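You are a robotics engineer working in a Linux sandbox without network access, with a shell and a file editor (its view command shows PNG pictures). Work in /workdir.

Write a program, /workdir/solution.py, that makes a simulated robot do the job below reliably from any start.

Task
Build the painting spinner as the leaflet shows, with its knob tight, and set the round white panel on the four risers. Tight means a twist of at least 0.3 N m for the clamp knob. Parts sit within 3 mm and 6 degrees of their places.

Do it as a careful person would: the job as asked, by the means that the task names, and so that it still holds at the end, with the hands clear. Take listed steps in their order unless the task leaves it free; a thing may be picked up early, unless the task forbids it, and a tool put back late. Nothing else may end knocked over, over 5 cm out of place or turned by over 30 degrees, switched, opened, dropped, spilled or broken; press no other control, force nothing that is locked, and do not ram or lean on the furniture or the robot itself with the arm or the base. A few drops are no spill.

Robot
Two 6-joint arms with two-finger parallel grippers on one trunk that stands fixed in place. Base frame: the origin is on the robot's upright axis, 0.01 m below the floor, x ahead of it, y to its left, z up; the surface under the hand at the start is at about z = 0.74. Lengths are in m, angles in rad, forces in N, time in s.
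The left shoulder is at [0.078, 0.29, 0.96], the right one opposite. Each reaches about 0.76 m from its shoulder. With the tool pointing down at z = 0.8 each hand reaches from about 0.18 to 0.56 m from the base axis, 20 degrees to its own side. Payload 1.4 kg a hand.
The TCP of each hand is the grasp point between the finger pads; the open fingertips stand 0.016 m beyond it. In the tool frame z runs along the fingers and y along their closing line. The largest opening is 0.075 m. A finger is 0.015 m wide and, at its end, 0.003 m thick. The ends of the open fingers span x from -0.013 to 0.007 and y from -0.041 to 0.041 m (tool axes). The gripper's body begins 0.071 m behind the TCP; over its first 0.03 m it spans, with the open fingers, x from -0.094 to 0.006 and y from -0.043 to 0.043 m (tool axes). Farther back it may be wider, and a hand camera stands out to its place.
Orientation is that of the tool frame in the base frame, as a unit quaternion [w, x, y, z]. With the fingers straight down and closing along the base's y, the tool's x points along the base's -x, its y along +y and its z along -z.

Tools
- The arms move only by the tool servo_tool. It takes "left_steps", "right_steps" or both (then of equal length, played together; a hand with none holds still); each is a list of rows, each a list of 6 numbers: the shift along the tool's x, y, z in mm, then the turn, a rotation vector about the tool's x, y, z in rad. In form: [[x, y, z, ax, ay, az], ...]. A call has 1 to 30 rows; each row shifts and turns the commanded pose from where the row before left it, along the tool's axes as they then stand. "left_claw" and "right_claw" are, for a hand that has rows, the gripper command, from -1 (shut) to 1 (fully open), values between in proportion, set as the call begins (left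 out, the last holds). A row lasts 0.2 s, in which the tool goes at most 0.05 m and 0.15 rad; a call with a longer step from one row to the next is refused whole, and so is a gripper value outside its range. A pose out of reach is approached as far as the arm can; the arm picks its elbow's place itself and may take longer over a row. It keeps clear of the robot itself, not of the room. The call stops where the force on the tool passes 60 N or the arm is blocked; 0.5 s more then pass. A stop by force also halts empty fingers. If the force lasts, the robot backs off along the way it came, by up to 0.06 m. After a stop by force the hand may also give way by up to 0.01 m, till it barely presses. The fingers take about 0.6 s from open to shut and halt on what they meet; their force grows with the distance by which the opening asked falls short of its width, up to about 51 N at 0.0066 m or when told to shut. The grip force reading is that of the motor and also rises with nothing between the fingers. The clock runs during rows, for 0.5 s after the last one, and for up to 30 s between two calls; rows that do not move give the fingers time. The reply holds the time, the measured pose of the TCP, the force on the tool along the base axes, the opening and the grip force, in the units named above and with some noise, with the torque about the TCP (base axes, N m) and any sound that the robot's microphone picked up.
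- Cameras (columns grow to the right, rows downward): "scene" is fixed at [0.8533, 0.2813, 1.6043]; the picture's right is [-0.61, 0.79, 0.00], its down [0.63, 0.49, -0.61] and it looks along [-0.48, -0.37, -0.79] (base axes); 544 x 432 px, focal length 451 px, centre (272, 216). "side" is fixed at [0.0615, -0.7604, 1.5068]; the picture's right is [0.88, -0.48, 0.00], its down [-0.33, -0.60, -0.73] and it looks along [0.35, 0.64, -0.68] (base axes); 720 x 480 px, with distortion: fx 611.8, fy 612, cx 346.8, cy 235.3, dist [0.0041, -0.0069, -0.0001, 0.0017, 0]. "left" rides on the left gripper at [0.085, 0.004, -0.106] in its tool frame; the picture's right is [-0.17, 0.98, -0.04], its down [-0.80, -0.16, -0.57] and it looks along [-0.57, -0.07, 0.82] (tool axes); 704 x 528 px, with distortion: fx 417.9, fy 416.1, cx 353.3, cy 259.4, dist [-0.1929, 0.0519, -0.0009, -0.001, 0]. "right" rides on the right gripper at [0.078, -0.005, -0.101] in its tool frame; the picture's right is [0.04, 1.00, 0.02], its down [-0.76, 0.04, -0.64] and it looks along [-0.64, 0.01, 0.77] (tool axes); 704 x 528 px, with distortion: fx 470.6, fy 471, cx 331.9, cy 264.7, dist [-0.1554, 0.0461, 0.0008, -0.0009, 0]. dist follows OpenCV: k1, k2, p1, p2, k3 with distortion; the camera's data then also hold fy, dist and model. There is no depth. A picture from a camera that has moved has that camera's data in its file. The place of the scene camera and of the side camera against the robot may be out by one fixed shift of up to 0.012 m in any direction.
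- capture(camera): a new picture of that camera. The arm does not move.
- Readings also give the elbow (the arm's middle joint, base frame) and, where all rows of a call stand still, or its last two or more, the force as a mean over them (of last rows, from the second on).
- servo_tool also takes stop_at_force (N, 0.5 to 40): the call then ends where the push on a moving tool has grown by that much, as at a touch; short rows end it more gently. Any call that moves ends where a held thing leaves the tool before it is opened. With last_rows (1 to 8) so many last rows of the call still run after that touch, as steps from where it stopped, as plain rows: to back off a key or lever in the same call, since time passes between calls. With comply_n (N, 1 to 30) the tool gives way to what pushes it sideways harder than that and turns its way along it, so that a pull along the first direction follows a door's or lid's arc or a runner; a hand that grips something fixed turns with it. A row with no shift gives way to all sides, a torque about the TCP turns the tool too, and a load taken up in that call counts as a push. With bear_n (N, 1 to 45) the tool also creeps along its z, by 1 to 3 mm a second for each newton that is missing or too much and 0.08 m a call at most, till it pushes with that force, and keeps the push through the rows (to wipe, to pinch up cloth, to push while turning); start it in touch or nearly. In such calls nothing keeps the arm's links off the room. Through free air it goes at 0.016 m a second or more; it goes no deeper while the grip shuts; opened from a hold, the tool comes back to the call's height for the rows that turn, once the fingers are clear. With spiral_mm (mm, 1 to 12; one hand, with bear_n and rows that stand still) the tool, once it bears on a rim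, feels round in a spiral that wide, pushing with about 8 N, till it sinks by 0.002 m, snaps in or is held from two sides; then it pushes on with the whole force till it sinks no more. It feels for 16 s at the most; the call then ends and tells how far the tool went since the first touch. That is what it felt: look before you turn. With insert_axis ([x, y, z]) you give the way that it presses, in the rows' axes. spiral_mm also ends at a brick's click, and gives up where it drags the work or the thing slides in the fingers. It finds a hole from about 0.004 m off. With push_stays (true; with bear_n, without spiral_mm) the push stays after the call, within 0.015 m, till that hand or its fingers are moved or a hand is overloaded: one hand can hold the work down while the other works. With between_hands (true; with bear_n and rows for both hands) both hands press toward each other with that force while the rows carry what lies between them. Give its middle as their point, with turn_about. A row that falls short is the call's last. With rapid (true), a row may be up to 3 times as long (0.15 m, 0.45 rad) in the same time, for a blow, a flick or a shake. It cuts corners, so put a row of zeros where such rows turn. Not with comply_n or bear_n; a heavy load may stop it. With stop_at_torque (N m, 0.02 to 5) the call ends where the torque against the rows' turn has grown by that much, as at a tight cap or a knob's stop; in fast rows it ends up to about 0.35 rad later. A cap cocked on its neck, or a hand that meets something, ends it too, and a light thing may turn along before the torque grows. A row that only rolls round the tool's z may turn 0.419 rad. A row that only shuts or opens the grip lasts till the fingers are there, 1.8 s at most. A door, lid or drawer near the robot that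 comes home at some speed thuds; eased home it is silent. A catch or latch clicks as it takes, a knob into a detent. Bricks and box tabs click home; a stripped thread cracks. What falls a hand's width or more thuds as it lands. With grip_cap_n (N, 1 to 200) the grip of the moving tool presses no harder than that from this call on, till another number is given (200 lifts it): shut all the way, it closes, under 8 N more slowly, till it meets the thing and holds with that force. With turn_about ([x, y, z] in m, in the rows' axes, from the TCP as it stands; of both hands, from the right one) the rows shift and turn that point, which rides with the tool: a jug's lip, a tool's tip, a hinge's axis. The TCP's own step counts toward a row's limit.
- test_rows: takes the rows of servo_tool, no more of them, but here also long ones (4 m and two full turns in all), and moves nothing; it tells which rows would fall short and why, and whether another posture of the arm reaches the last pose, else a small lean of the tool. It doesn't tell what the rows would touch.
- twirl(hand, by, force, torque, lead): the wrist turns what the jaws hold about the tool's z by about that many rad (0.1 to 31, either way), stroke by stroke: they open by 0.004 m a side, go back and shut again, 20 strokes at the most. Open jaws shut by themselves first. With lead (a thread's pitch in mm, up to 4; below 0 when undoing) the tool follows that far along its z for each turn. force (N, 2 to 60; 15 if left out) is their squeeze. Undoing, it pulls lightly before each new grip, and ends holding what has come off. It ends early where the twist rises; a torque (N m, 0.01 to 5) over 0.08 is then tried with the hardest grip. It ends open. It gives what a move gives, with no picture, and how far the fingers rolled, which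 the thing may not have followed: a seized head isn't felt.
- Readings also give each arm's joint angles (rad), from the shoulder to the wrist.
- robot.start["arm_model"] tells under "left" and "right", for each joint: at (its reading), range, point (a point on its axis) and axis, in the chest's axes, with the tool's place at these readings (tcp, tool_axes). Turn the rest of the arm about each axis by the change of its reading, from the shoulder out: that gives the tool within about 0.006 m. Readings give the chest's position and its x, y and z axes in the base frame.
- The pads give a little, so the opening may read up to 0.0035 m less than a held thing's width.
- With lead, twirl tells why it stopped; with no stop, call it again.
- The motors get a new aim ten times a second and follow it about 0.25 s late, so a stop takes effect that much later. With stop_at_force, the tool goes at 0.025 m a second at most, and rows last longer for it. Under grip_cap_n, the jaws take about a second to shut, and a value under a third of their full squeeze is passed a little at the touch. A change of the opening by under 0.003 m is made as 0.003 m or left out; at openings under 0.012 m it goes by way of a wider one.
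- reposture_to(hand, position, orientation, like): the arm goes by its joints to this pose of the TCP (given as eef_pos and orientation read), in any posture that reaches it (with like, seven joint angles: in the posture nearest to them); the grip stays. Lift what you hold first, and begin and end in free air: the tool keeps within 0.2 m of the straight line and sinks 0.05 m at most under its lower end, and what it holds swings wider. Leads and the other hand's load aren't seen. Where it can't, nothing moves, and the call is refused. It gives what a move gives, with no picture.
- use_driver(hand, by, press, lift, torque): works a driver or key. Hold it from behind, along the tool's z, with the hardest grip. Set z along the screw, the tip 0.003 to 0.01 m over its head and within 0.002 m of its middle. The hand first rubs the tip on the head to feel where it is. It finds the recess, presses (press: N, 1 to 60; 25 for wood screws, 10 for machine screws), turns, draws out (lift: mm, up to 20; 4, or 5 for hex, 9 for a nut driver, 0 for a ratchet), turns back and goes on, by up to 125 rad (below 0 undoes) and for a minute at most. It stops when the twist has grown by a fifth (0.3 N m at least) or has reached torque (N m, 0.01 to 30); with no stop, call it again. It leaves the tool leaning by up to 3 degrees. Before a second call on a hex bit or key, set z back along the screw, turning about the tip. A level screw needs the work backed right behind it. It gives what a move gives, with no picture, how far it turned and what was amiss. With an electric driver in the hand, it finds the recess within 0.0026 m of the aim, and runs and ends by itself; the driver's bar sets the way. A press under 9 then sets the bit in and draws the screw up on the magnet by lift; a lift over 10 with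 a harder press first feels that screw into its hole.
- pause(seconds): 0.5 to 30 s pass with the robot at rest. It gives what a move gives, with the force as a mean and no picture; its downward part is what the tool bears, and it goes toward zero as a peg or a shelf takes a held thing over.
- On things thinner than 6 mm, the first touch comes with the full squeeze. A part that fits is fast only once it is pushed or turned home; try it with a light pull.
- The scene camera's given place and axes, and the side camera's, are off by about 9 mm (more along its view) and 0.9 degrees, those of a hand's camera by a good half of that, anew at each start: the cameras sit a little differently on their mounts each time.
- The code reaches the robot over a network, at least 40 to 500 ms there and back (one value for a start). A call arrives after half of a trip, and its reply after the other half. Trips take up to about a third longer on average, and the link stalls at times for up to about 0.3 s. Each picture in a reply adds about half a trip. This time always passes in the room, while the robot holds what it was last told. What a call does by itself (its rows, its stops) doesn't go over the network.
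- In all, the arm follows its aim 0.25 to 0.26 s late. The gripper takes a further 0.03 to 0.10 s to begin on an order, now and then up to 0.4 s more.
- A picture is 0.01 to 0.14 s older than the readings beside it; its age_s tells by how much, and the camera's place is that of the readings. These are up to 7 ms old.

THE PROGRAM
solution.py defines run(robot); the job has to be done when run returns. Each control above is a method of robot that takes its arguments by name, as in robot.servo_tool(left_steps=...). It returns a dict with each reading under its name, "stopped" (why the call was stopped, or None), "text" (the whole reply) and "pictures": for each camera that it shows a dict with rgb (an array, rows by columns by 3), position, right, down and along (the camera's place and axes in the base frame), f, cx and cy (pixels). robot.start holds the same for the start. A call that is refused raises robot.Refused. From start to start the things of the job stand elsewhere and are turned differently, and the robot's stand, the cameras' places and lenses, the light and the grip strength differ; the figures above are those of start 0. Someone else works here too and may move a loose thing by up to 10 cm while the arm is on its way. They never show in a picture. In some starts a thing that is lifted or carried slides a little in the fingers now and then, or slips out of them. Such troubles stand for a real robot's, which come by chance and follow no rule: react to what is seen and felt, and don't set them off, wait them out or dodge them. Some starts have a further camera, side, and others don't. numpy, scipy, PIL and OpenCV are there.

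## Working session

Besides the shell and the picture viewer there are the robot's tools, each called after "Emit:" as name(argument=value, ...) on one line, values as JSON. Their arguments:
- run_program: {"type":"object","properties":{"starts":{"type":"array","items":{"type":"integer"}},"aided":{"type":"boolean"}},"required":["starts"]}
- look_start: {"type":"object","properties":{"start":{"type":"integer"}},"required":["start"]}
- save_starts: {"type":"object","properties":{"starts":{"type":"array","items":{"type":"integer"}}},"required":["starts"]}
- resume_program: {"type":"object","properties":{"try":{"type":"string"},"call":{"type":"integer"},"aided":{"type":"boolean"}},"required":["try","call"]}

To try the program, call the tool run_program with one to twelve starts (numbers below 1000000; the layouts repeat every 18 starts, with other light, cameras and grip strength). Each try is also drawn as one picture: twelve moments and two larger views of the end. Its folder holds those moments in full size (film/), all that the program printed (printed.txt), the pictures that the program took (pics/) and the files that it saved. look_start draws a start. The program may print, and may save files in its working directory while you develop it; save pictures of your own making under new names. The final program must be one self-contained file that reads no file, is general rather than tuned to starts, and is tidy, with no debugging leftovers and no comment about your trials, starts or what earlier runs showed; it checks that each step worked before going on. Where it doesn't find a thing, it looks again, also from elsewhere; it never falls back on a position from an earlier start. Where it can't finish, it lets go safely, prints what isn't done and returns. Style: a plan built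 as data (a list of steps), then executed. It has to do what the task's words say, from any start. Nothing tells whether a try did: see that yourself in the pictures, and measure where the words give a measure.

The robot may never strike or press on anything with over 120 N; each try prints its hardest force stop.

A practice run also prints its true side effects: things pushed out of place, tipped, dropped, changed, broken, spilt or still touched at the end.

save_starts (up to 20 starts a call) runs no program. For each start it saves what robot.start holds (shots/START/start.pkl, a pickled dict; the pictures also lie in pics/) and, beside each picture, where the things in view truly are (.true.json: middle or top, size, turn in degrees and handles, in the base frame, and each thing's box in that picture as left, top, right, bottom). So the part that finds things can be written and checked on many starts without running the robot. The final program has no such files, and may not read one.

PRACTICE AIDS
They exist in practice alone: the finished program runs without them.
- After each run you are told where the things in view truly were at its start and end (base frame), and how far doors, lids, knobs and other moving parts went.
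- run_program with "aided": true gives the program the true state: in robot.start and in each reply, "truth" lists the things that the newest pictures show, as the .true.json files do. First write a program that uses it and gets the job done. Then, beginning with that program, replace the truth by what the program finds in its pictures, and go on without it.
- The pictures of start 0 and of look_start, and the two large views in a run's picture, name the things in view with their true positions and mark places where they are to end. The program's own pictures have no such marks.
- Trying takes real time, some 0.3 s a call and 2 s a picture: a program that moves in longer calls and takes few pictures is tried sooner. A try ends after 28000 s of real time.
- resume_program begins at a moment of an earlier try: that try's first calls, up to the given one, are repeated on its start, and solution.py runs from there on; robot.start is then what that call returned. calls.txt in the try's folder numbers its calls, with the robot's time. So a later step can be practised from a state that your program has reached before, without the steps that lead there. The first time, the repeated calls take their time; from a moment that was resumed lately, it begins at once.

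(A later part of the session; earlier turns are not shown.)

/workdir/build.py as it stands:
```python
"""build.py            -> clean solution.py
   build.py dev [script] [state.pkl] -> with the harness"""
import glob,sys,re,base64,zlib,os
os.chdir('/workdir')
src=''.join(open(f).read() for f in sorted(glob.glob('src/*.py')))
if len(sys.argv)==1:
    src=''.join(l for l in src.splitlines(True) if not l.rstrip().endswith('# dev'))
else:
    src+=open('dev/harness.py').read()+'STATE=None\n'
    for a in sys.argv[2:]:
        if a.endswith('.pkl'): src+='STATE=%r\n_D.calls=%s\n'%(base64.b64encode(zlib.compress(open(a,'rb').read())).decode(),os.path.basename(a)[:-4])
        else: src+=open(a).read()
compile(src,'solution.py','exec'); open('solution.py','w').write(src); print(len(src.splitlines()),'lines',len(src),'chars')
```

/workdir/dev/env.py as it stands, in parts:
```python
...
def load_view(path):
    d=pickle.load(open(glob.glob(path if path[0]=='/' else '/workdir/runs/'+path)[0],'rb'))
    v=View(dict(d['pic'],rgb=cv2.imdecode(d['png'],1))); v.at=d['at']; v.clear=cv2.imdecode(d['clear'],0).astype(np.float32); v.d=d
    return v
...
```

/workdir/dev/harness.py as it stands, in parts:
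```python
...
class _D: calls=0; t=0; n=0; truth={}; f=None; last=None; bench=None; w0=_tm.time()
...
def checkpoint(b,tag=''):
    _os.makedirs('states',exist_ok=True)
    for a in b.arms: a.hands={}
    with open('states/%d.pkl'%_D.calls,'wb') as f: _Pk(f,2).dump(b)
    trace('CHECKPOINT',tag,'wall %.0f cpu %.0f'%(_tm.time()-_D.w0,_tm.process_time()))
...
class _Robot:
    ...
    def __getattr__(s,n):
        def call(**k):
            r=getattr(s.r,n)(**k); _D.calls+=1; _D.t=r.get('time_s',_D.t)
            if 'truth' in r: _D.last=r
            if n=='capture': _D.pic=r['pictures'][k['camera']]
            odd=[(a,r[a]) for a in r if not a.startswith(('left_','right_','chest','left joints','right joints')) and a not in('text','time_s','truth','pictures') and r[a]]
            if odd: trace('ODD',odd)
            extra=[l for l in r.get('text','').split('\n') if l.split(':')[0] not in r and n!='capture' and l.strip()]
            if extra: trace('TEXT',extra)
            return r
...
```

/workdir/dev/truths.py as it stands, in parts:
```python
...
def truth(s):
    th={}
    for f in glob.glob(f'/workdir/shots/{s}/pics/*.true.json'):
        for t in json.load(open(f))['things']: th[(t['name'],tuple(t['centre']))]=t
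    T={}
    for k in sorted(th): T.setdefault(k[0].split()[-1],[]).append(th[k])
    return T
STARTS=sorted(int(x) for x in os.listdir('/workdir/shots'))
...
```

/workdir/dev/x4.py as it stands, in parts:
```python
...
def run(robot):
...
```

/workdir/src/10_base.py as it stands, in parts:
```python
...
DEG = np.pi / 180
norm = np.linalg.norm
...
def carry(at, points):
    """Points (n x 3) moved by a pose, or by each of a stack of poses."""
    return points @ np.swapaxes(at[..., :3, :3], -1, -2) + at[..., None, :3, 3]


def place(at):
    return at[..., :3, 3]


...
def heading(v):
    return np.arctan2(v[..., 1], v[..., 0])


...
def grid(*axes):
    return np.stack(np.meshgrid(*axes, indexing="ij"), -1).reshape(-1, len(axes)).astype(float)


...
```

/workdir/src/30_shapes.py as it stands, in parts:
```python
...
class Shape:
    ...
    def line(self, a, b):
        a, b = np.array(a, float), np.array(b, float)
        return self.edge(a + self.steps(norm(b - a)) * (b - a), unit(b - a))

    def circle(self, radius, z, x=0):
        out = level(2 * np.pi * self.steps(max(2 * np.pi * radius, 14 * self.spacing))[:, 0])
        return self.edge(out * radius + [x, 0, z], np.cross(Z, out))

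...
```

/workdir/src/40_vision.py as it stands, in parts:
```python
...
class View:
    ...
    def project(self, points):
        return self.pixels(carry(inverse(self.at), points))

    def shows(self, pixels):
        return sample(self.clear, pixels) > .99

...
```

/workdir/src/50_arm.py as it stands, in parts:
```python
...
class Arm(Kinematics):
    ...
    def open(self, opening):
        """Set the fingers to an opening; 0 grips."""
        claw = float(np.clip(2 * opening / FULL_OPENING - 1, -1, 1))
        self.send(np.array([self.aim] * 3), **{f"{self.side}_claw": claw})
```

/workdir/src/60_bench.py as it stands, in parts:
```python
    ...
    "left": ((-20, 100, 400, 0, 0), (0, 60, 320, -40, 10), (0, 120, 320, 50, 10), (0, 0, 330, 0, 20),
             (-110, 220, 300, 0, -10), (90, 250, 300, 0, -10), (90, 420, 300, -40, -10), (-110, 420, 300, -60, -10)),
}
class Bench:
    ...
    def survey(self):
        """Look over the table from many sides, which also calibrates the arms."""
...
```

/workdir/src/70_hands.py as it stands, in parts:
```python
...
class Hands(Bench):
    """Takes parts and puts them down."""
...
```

```bash
cd /workdir && grep -v " view " runs/012_start0/trace.txt | cut -c1-260
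```

```text
340 t0 restored [-0.1  0.2  0.1  0.  -0.  -0. ]
340 t0 restored [-4.8  -3.9  -0.7  -0.01  0.01 -0.03]
341 t597 [0.13 0.01 0.58]
346 t607 hu(464 -158 843 y133 t0) kn(464 -158 873 y39 t0)
347 t607 rotor 0.47 494 [ 0.06 -0.11 -0.35  0.11 -0.11  2.38]
347 t607 plan riser ('right', np.float64(1.61), array([ 3.81, -3.81,  9.39, -2.7 ,  1.12,  0.57]))
351 t614 fit#1 before riser sc 0.69 n42 [ 529.2 -291.8  783.2] tilt 0.3 [-0.78 -1.16 -0.08 -0.    0.   -0.  ]
359 t624 gripped 23.80 24.59 [ 0.63  0.3  -1.46  0.01 -0.    0.01] 51.40
361 t626 fit#2 held riser sc 0.41 n58 [ 526.9 -290.1  806.9] tilt 1.9 [-1.74 -0.26 -0.17 -0.82 -0.22  0.35]
365 t632 fit#3 held riser sc 0.59 n58 [546.9 -88.4 906.1] tilt 1.0 [-1.23  0.3   1.58 -0.57 -0.05  0.24]
365 t632 rotor 0.18 105 [-0.41 -0.04 -0.43 -0.72 -0.37 -0.32]
370 t638 hover 14 [-0.77 -0.62 13.73] F [-0.1  1.1 -0.1] ri(536 -89 889 y-104 t0) hu(457 -150 843 y129 t0)
371 t639 push 7 [ 1.49  0.72 10.44] F [-1.3 -1.  -0.9] ri(539 -88 887 y-104 t0) hu(457 -150 843 y129 t0)
372 t640 push 3 [1.93 0.9  5.89] F [0.4 0.1 2.3] ri(539 -88 882 y-104 t0) hu(458 -150 843 y130 t3)
373 t641 push 0 [2.06 0.59 4.64] F [ 1.6 -0.8  4.5] ri(539 -88 881 y-104 t0) hu(458 -150 843 y129 t3)
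374 t642 push -3 [2.07 0.9  3.87] F [0.9 0.5 6.7] ri(540 -88 881 y-104 t1) hu(458 -150 843 y129 t4)
375 t643 push -6 [2.51 0.85 2.88] F [ 0.1 -0.8 10.5] ri(540 -89 880 y-104 t1) hu(458 -150 843 y129 t4)
377 t646 ri(363 -305 783 y-17 t0) ri(415 -300 783 y21 t0) ri(467 -295 783 y154 t0) ri(536 -90 876 y-108 t0)
377 t646 CHECKPOINT riser wall 377 cpu 2
377 t646 plan riser ('right', np.float64(-0.06), array([ 2.18, -1.26,  9.32, -2.99,  0.8 ,  0.21]))
381 t655 fit#4 before riser sc 0.68 n102 [ 477.1 -293.8  783.1] tilt 0.6 [-0.89  1.07 -0.18 -0.01 -0.    0.  ]
388 t664 gripped 23.80 24.59 [-0.39  0.16  0.34  0.   -0.   -0.  ] 51.00
390 t666 fit#5 held riser sc 0.45 n50 [ 478.7 -295.6  806.6] tilt 1.0 [-2.04 -0.05  0.59  0.39  1.11 -0.06]
393 t673 fit#6 held riser sc 0.55 n50 [404.5 -88.1 905.6] tilt 1.1 [-0.13  0.09  0.22  0.74  0.23 -0.12]
393 t673 rotor 0.04 455 [ 0.01  0.12 -0.09 -0.29  0.42  0.34]
398 t679 hover 14 [ 0.44 -0.86 12.5 ] F [-0.6  0.  -1.6] ri(395 -87 888 y-117 t1 hu(457 -151 843 y127 t0)
399 t680 push 7 [0.38 0.98 9.28] F [0.3 0.2 2.5] ri(396 -86 885 y-117 t1 hu(457 -150 843 y128 t1)
400 t681 push 3 [0.09 0.54 6.45] F [-0.5  0.5  3.6] ri(396 -86 883 y-117 t1 hu(457 -150 843 y128 t3)
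401 t682 push 0 [0.2  0.83 5.25] F [0.7 0.5 8.3] ri(396 -86 882 y-117 t1 hu(457 -149 843 y128 t4)
402 t684 push -3 [0.63 1.04 4.62] F [ 0.1  0.4 11.6] ri(396 -86 881 y-117 t1 hu(457 -149 843 y127 t4)
403 t685 push -6 [1.06 1.76 3.79] F [ 1.2 -0.5 15.9] ri(397 -85 881 y-117 t1 hu(456 -149 843 y126 t4)
405 t688 ri(363 -305 783 y-17 t0) ri(415 -300 783 y21 t0) ri(399 -87 887 y-117 t0) ri(538 -91 876 y-109 t0)
405 t688 CHECKPOINT riser wall 424 cpu 4
405 t688 plan riser ('right', np.float64(0.79), array([-3.86, -1.03,  9.52, -0.37,  2.84,  0.05]))
410 t696 fit#7 before riser sc 0.57 n98 [ 425.4 -300.7  783.1] tilt 0.5 [-0.68 -0.68 -0.15  0.01 -0.01  0.  ]
415 t704 gripped 23.40 24.59 [ 0.11  0.34  0.    0.    0.   -0.  ] 51.00
417 t705 fit#8 held riser sc 0.65 n55 [ 424.9 -300.2  803.3] tilt 0.2 [-0.59  0.06  1.64 -0.04  0.55  0.01]
420 t710 fit#9 held riser sc 0.63 n55 [ 544.1 -226.6  907.9] tilt 0.5 [-0.19  0.03  0.28  0.01  0.11 -0.  ]
420 t710 rotor 0.10 269 [-0.19  0.07 -0.18  0.11 -0.11  0.18]
423 t713 hover 14 [ 0.36 -0.22 14.47] F [ 0.4 -0.4  0.7] ri(535 -229 890 y0 t0 hu(457 -151 843 y126 t0)
424 t714 push 7 [ 1.95 -0.48  6.74] F [0.6 0.2 1. ] ri(536 -229 883 y0 t0 hu(458 -151 843 y127 t2)
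425 t715 push 3 [ 2.   -0.89  4.21] F [1.9 0.7 6.1] ri(536 -230 881 y0 t0 hu(458 -151 843 y127 t4)
426 t716 push 0 [ 2.42 -1.1   3.05] F [1.5 1.  6.2] ri(537 -230 880 y0 t1 hu(458 -151 843 y127 t4)
427 t718 push -3 [ 3.17 -0.46  1.97] F [0.3 0.5 9.9] ri(538 -229 879 y1 t1 hu(458 -151 843 y128 t4)
428 t719 push -6 [ 4.29 -0.16  1.41] F [-1.1  0.6 11.3] ri(539 -228 879 y1 t1 hu(458 -151 843 y128 t4)
429 t720 ODD [('heard', 'thud')]
430 t722 ri(363 -305 783 y-17 t0) ri(545 -224 767 y-50 t90) ri(400 -90 887 y-115 t0) ri(537 -91 876 y-108 t0)
430 t722 CHECKPOINT riser wall 463 cpu 6
430 t722 plan riser ('right', np.float64(-0.17), array([-0.71,  0.71,  8.81,  1.2 ,  2.9 , -0.  ]))
435 t730 fit#10 before riser sc 0.68 n103 [ 373.5 -303.8  783.1] tilt 0.6 [-0.55  1.29 -0.17 -0.01 -0.    0.01]
440 t737 gripped 23.80 24.59 [-0.06  0.54  1.05  0.   -0.   -0.  ] 50.70
442 t738 fit#11 held riser sc 0.57 n50 [ 373.5 -303.7  804.3] tilt 0.2 [-0.7   0.01  0.85 -0.13  0.61  0.  ]
446 t749 fit#12 held riser sc 0.58 n51 [ 403.  -227.8  905.4] tilt 0.3 [-0.02  0.02  0.06  0.13  0.06 -0.  ]
446 t749 rotor 0.05 493 [ 0.05  0.04  0.03 -0.19  0.09 -0.1 ]
451 t755 hover 14 [ 0.32 -0.77 13.84] F [0.7 0.4 0.4] ri(393 -228 889 y151 t0 hu(457 -150 843 y127 t0)
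452 t756 push 7 [0.14 0.73 8.32] F [-0.1 -0.5  0.4] ri(393 -228 884 y151 t0 hu(457 -150 843 y127 t0)
453 t757 push 3 [-0.02  0.7   3.  ] F [ 0.  -1.1 -0.4] ri(393 -228 879 y151 t0 hu(457 -150 843 y127 t0)
454 t758 push 0 [-0.9   0.49  0.4 ] F [-1.2 -0.9  1.2] ri(392 -228 876 y151 t0 hu(457 -151 843 y127 t0)
455 t759 push -3 [-0.91  0.88 -1.24] F [0.1 0.  2.1] ri(392 -228 875 y151 t0 hu(457 -151 843 y127 t1)
456 t760 push -6 [-1.49  0.04 -4.57] F [ 0.1 -0.1  3.8] ri(392 -229 871 y151 t0 hu(457 -151 843 y127 t3)
457 t762 ODD [('heard', 'thud, thud')]
458 t763 ri(399 -235 767 y-144 t90) ri(545 -224 767 y-50 t90) ri(317 -179 767 y143 t90) ri(538 -90 876 y-108 t0)
458 t763 CHECKPOINT riser wall 510 cpu 8
461 t770 fit#13 panel panel sc 0.81 n193 [ 511.9 -424.8  811.8] tilt 0.0 [-0.49 -1.1  -1.47 -0.   -0.   -0.  ]
461 t770 side [30.  2.] 0.18 [-0.82  1.1   2.04 -1.29  0.25  1.35]
467 t784 [ 1.23 -0.29 -0.42  0.    0.01 -0.  ] ro(501 -424 813 y-15 t0)
468 t785 11.20 [0.  0.  2.2] ro(501 -424 813 y-15 t0)
469 t787 10.90 [ 0.7  0.1 -3.1] ro(501 -424 852 y-15 t1) [ 510.42 -424.53  852.23] 1.98
470 t787 fit#14 held panel sc 0.75 n49 [ 512.2 -423.1  851.4] tilt 2.1 [ 0.04 -0.39  2.14  0.08 -0.    0.09]
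470 t787 side [60.  2.] 0.20 [-0.26  0.74  2.34 -1.29  0.28  1.42]
478 t797 CHECKPOINT panel hover wall 545 cpu 10
478 t797 panel 18 [-1.14 -0.28 17.71 -0.31 -0.22 -0.01] F [ 0.5 -0.2 -2.5] ro(465 -157 913 y15 t2) hu(457 -150 843 y126 t0)
479 t798 panel 10 [-1.81 -3.17 10.75 -0.09  0.05 -0.01] F [-1.1 -0.4  0.6] ro(464 -159 907 y15 t2) hu(457 -150 843 y126 t0)
480 t800 panel 3 [-1.56 -3.27  3.49 -0.13 -0.1  -0.01] F [-0.3  0.2 -0.5] ro(464 -159 899 y15 t2) hu(457 -150 843 y126 t0)
481 t801 panel -2 [-1.91 -3.68 -0.76 -0.09  0.06 -0.01] F [-0.1  0.1 -0.1] ro(464 -160 895 y15 t2) hu(457 -150 843 y126 t0)
482 t802 panel -2 [-0.46  1.82  0.04 -0.16 -0.24  0.51] F [ 0.4  0.  -0.3] ro(466 -156 896 y15 t2) hu(457 -150 843 y126 t0)
483 t803 panel open [-0.27  2.31  0.36 -0.01 -0.52  0.43] F [-0.8 -0.4  0.2] ro(442 -144 886 y38 t11) hu(457 -151 843 y127 t0)
484 t804 panel low [-0.26 -0.98 -0.96 -0.02 -0.53  0.27] F [-0.3 -0.6  0.6] ro(442 -144 886 y38 t11) hu(457 -151 843 y127 t0)
485 t806 panel open [-0.63 -1.25 -1.21  0.   -0.45  0.5 ] F [-0.1  0.6  1. ] ro(441 -144 886 y39 t14) hu(457 -151 843 y127 t0)
486 t808 panel out [-20.05 -53.38  -3.61  -0.24  -0.25  -6.29] F [ 0.9  0.3 -0.8] ro(285 -158 783 y56 t32) hu(458 -150 843 y129 t1)
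486 t808 ri(399 -235 767 y-144 t90) ri(545 -224 767 y-50 t90) ri(317 -179 767 y143 t90) ri(536 -87 875 y-106 t1)
```

View /workdir/runs/012_start0/film.png

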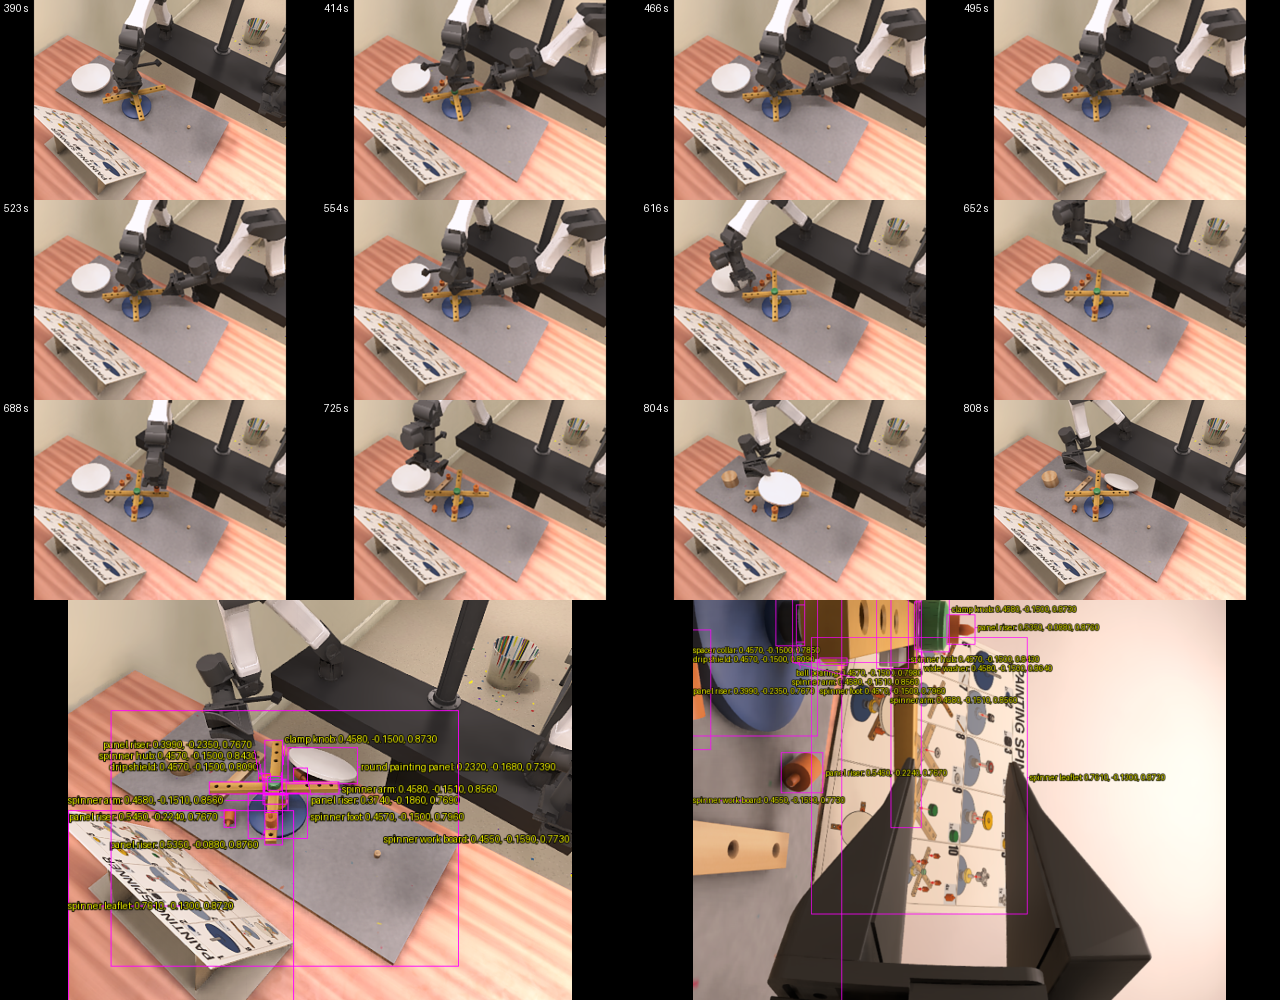

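```bash
cd /workdir && cat dev/sheet.py dev/x1.py dev/x3.py dev/truths.py && python - <<'E'
exec(open('dev/env.py').read())
fs=sorted(glob.glob('runs/006_start0/views/*.pkl'))[:16]
vs=[load_view('/workdir/'+f) for f in fs]
ims=[cv2.resize(v.image.clip(0,255).astype(np.uint8),None,fx=.5,fy=.5,interpolation=cv2.INTER_AREA)[::-1,::-1] for v in vs]
cv2.imwrite('/tmp/a.png',np.vstack([np.hstack(ims[i:i+4]) for i in range(0,16,4)])[...,::-1])
E
```

```text
import sys,pickle,numpy as np,cv2
def pics(run):
    L=pickle.load(open(f'/workdir/runs/{run}/log.pkl','rb')); out=[]; last=None
    for n,k,r in L:
        if 'left_eef_pos' in r: last=r
        for c,p in r['pictures'].items(): out.append((c,p,last,r))
    return out
def sheet(ims,cols,name='/tmp/a.png',labels=None):
    h=max(i.shape[0] for i in ims); w=max(i.shape[1] for i in ims)
    W=np.zeros((h*((len(ims)+cols-1)//cols),w*cols,3),np.uint8)
    for n,i in enumerate(ims):
        i=np.ascontiguousarray(i).copy()
        if labels is not None: cv2.putText(i,str(labels[n]),(3,14),0,.5,(0,255,255),1)
        W[h*(n//cols):h*(n//cols)+i.shape[0],w*(n%cols):w*(n%cols)+i.shape[1]]=i
    cv2.imwrite(name,W[...,::-1])
def from_truth(b,T):
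    r=np.array(sorted(t['centre'] for t in T if 'riser' in t['name']))*1e3; f=[t for t in T if 'foot' in t['name']][0]
    W=b.board@inverse(pose([f['centre'][0]*1e3,f['centre'][1]*1e3,f['foot_top_z'][0]*1e3],Z*heading(r[-1]-r[0])))
    for k in(COLLAR,BEARING,SHIELD,HUB,ARM,WASHER,KNOB,RISER,PANEL):
        for t in sorted(T,key=lambda t:(t['tilt'],t['centre'])):
            if t['name'].endswith(k.name):
                at=W@pose(np.array(t['centre'])*1e3,Z*t['yaw']*DEG)@pose(turn=X*t['tilt']*DEG)
                if k is KNOB and t['tilt']>5: at=pose(place(at))@pose(-place(b.board))@b.board@pose(turn=-Y*t['tilt']*DEG)
                b.parts.append(Part(k,b.scale,at))
def insert(b,part,goal,depth,hs=None):
    c=b.plan(part,part.turns(goal),depth+20)
    if c is None:
        c=b.plan(part,part.turns(pose(b.on_board((-130,60,part.kind.height/2)))),25); a=c.arm; b.take(part,a,c.grip)
        b.travel(a,raised(c.goal@a.grip,25)); a.glide(raised(c.goal@a.grip,5)); a.push(raised(c.goal@a.grip,-.5)); b.let_go(a); part.at=pose([*place(part.at)[:2],c.goal[2,3]])
        c=b.plan(part,part.turns(goal),depth+20)
    a=c.arm; b.take(part,a,c.grip)
    b.travel(a,raised(c.goal@a.grip,depth+20)); b.look_at_load(a)
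    a.settle(raised(c.goal@a.grip,depth+4))
    def st(tag,h):
        e=gap(a.at@inverse(a.grip),raised(c.goal,h)); trace(tag,h,e[:3],e[3:]/DEG,'F',a.force,a.moment,true_of(part.kind.name.split()[-1]))
    st('hover',depth+4)
    for h in hs or sorted({max(0.,depth-4),max(0.,depth-12),2.,-3.,-8.},reverse=True):
        a.push(raised(c.goal@a.grip,h)); st('push',h)
        if gap(a.at@inverse(a.grip),raised(c.goal,h))[2]>8: break
    a.push(raised(a.at,0.)); b.let_go(a,depth+20); trace('done',true_of(part.kind.name.split()[-1])); checkpoint(b,part.kind.name)
def longest(ok):
    best=(0,0); i=0
    for j,o in enumerate(list(ok)+[False]):
        if not o:
            if j-i>best[1]-best[0]: best=(i,j)
            i=j+1
    return best
def plan_knob(b):
    a,l=b.arms; p=b.parts[7]; cross=heading(b.parts[4].at[:3,0]); mid=b.on_board((0,0,105))
    angs=span(150,10)[::-1]*DEG; rad=heading(mid-a.root); opts=[]
    for pitch in np.arange(0,45,8)*DEG:
        g=pointing(0.,pitch)@pose(-PAD); g=raised(g,3-p.height/2-carry(g,FINGER[1:3])[:,2].min())
        T=pose(place(p.at),(rad+angs)[:,None]*Z)@g; q=a.joints(a.reading(T)); opts.append((pitch,g,T,q,(a.slack(q)>.1)&(b.room_at(a,raised(T,3),40,[p])>2)))
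    c=grid(cross+np.arange(4)*np.pi/2,span(90,15)*DEG,np.arange(30,75,10)*DEG)
    cw=level(c[:,0]-np.pi/2); tips=mid+128*b.scale*level(c[:,0])+27*cw
    L=pose(tips)@pointing(heading(tips-l.root)+c[:,1],c[:,2])@pose(-PAD)
    cost=b.strain(l,L,40); ok=np.isfinite(cost)&(dot(L[:,:3,2],cw)<.2); L=L[ok]
    L=L[b.room_at(l,L,0)>5]; far=norm((carry(L,l.hand(0).corners[32:])-mid)[...,:2],axis=2).min(1); best=None
    for tool in L[np.argsort(-far)[:6]]:
        for pitch,g,T,q,ok in opts:
            i,j=longest(ok&(b.room_between(a,q,[(a.hand(40),T)],tool)>20)); m=min(j-i,22)-pitch/DEG/5
            if best is None or m>best[0]: best=(m,tool,g,rad+angs[i],rad+angs[j-1],pitch)
    trace('knob plan',best[0],best[3]/DEG,best[4]/DEG,best[5]/DEG,best[1],np.sort(far)[-6:]); return best[1:5]
def run(robot):
    robot=_Robot(robot); b=restore(robot,STATE); a,l=b.arms; p=b.parts[7]; p.width=29.3
    b.let_go(a,50); p.at=pose(b.on_board((0,0,129.5)))
    for i in(3,4,5): b.parts[i].at=nudged(b.parts[i].at,np.r_[0,0,0,0,0,-13*DEG])
    l.open(0); tool,g,hi,lo=plan_knob(b)
    T=lambda ang,z:pose([*place(p.at)[:2],z],ang*Z)@g
    z=p.at[2,3]; b.travel(a,T(hi,z+30)); b.travel(l,raised(tool,40)); l.glide(tool); b.look(a)
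    def st(tag): trace(tag,'lag',gap(a.aim,a.read)*[1,1,1,57,57,57],'F',a.force,a.moment,'L',l.force,a.opening,true_of('knob'),true_of('hub'))
    for n in range(10):
        a.glide(T(hi,z)); a.settle(T(hi,z),1); a.open(0); st('shut'); A=np.linspace(hi,lo,5)
        for u,v in zip(A,A[1:]):
            a.sweep(lambda s:a.reading(T(u+s*(v-u),z-1)),20); st('turn')
            if abs(a.moment[2])>.25:
                b.u=v; b.z=z; b.g=g; checkpoint(b,'tight')
                for i in range(8): a.push(T(v-(i+1)*3*DEG,z-1)); st('more')
                return
        a.open(p.width+12); a.sweep(lambda s:a.reading(T(lo+s*(hi-lo),z)),20); z-=.6
import json,glob,os,sys,numpy as np
def truth(s):
    th={}
    for f in glob.glob(f'/workdir/shots/{s}/pics/*.true.json'):
        for t in json.load(open(f))['things']: th[(t['name'],tuple(t['centre']))]=t
    T={}
    for k in sorted(th): T.setdefault(k[0].split()[-1],[]).append(th[k])
    return T
STARTS=sorted(int(x) for x in os.listdir('/workdir/shots'))
if __name__=='__main__':
  for s in sorted(STARTS,key=lambda s:(s%18,s)):
    T=truth(s); r=np.array([t['centre'] for t in T['riser']]); d=r[-1]-r[0]; sc=np.linalg.norm(d)/.156; d/=np.linalg.norm(d); n=np.array([-d[1],d[0],0])
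    o='%2d s%.3f '%(s,sc)
    if 'foot' in T:
        f=np.array(T['foot'][0]['centre']); L=lambda p:'(%d,%d)'%((p-f)@d/sc*1e3,(p-f)@n/sc*1e3)
        o+='foot %.2f %.2f dR %.2f ris%s pan%s wash%s'%(f[0],f[1],np.hypot(f[0]-.06,f[1]+.3),L(r.mean(0)),L(np.array(T['panel'][0]['centre'])),L(np.array(T['washer'][0]['centre'])))
    else: o+='ris %.2f %.2f'%tuple(r.mean(0)[:2])
    for k in('collar','bearing','shield','hub','knob','arm'):
        if k not in T: o+=' NO'+k
        for t in T.get(k,[]):
            c=t['centre']; dl=min(np.hypot(c[0]-.06,c[1]-.3),np.hypot(c[0]-.06,c[1]+.3))
            if t['tilt']>2 and not(k=='arm' and t['tilt']>177): o+=' %s:%d'%(k,t['tilt'])
            if dl>.58: o+=' %s@%.2f'%(k,dl)
    o+=' A'+str([t['tilt'] for t in T['arm']])
    print(o)
```

View /tmp/a.png

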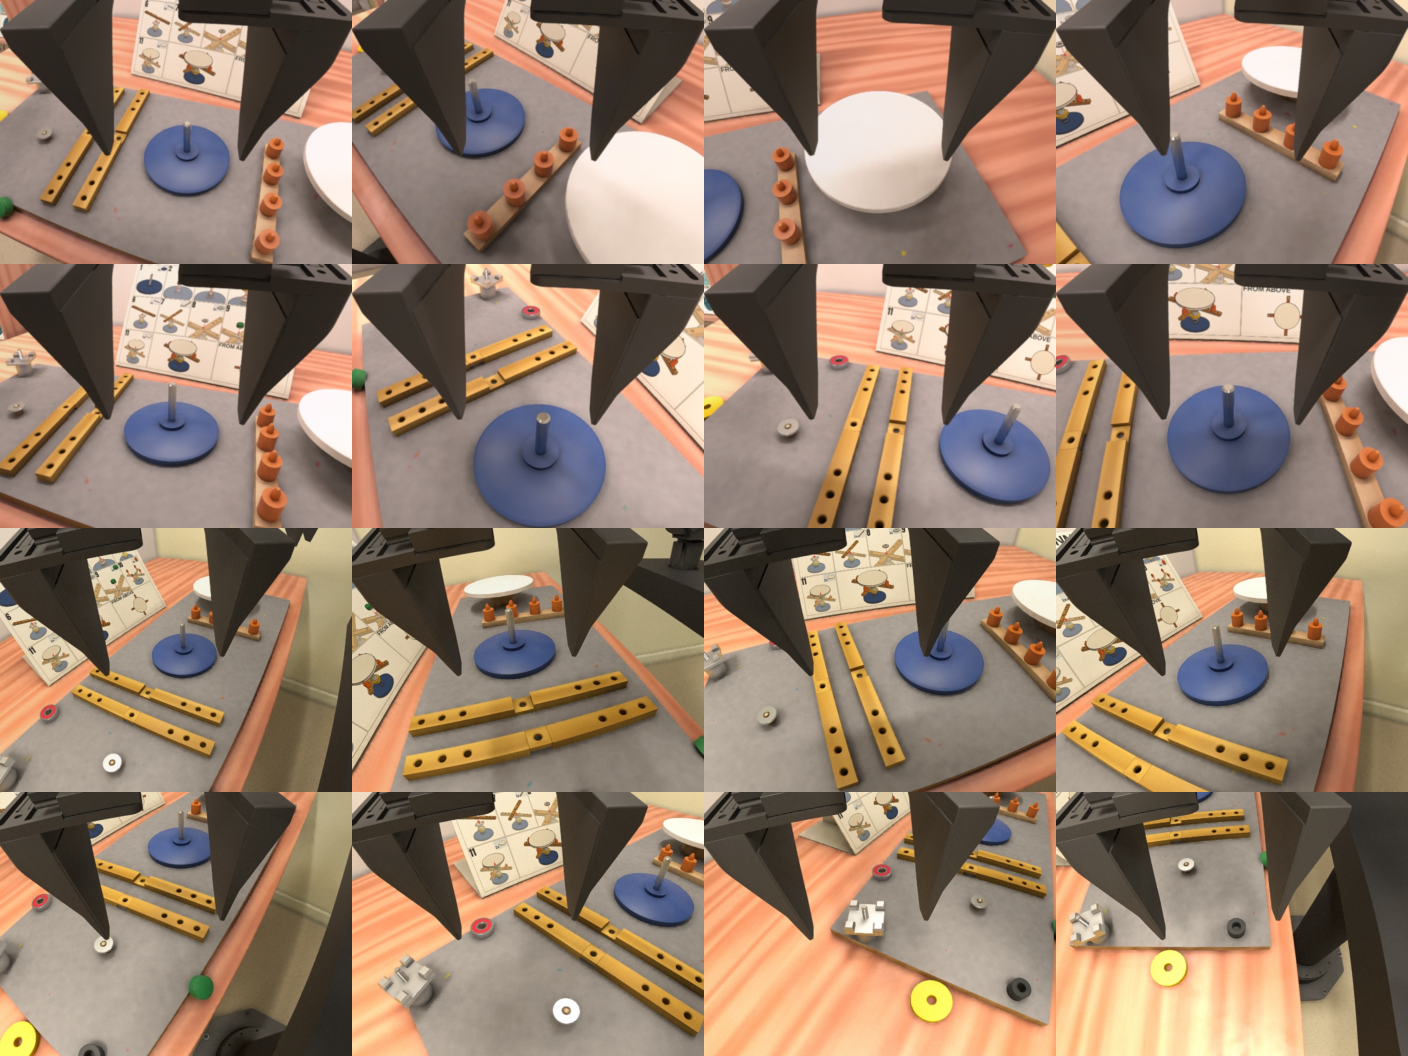

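```bash
cd /workdir && python - <<'E'
exec(open('dev/env.py').read())
fs=sorted(glob.glob('runs/006_start0/views/*.pkl'))[:16]
vs=[load_view('/workdir/'+f) for f in fs]
B=vs[-1].d['board']; sc=vs[-1].d['scale']
G=grid(np.arange(300,-300,-2),np.arange(700,-500,-2),[0]); W=carry(B,G*sc)
cnt=sum(v.shows(v.project(W))*(norm(W-place(v.at),axis=1)<520)*1 for v in vs).reshape(300,600)
im=cv2.applyColorMap((cnt.clip(0,6)*40).astype(np.uint8),cv2.COLORMAP_BONE); im=cv2.resize(im,None,fx=2,fy=2,interpolation=0)
P=lambda x,y:(int(700-y),int(300-x))
cv2.rectangle(im,P(160,430),P(-180,-430),(0,255,255),1)
col=dict(collar=(255,0,255),bearing=(0,0,255),shield=(0,220,255),hub=(255,128,0),knob=(0,200,0),arm=(0,128,200),panel=(0,0,0),washer=(0,0,0),riser=(0,90,255))
for s in STARTS:
    T=truth(s)
    if 'foot' not in T or len(T['riser'])<4: continue
    r=np.array([t['centre'] for t in T['riser']]); d=r[-1]-r[0]; k=norm(d)/.165; d/=norm(d); n=np.array([-d[1],d[0],0]); f=np.array(T['foot'][0]['centre'])
    for name,c in col.items():
        for t in T.get(name,[]):
            p=np.array(t['centre'])-f; x,y=p@d/k*1e3,p@n/k*1e3
            cv2.circle(im,P(x,y),4,c,-1)
            if name not in('riser','washer','panel'): cv2.putText(im,str(s),P(x,y-4),0,.35,c,1)
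            if name=='arm':
                a=t['yaw']*DEG-heading(d); cv2.line(im,P(x+150*np.cos(a),y+150*np.sin(a)),P(x-150*np.cos(a),y-150*np.sin(a)),c,1)
cv2.imwrite('/tmp/a.png',im)
print(truth(0)['knob'],truth(16)['arm'], sorted({t['name'] for s in STARTS for L in truth(s).values() for t in L}))
E
```

```text
[{'name': 'clamp knob', 'centre': [0.263, 0.065, 0.756], 'size': [0.03, 0.03, 0.016], 'yaw': 131.0, 'tilt': 44, 'foot_top_z': [0.735, 0.777], 'box': [223, 46, 272, 94]}] [{'name': 'spinner arm', 'centre': [0.5, -0.038, 0.743], 'size': [0.283, 0.023, 0.013], 'yaw': -180.0, 'tilt': 180, 'foot_top_z': [0.736, 0.749], 'box': [-27, 283, 90, 429]}, {'name': 'spinner arm', 'centre': [0.608, 0.186, 0.732], 'size': [0.283, 0.023, 0.013], 'yaw': -5.0, 'tilt': 90, 'foot_top_z': [0.721, 0.744], 'box': [177, 285, 209, 338]}] ['ball bearing', 'clamp knob', 'drip shield', 'panel riser', 'round painting panel', 'spacer collar', 'spinner arm', 'spinner foot', 'spinner hub', 'spinner leaflet', 'spinner work board', 'wide washer']
```

View /tmp/a.png

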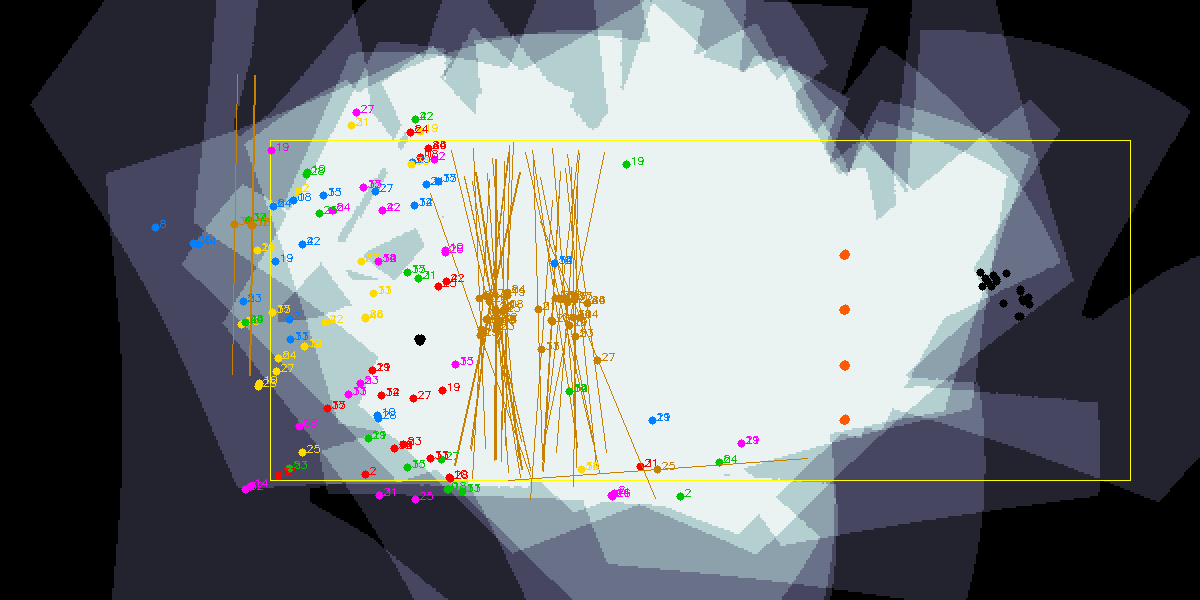

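```bash
cd /workdir && python - <<'E'
s=open('src/60_bench.py').read()
s=s.replace("""(90, 420, 300, -40, -10), (-110, 420, 300, -60, -10)),""","""(90, 420, 300, -40, -10), (-110, 420, 300, -60, -10),
             (30, 480, 340, -80, -10), (-40, 470, 340, 0, -10)),""")
open('src/60_bench.py','w').write(s)
s=open('dev/harness.py').read()
s=s.replace("""            if 'truth' in r: _D.last=r
""","""            if 'truth' in r:
                _D.last=r
                for t in r['truth']: _D.truth[t['name'],tuple(np.round(t['centre'],2))]=t
""")
open('dev/harness.py','w').write(s)
open('dev/x5.py','w').write('''def run(robot):
    robot=_Robot(robot); b=Hands(robot)
    try: b.survey(); checkpoint(b,'survey')
    finally: _pk.dump(list(_D.truth.values()),open('truth.pkl','wb'))
''')
E
python build.py dev dev/x5.py
```

```text
1200 lines 57656 chars
```

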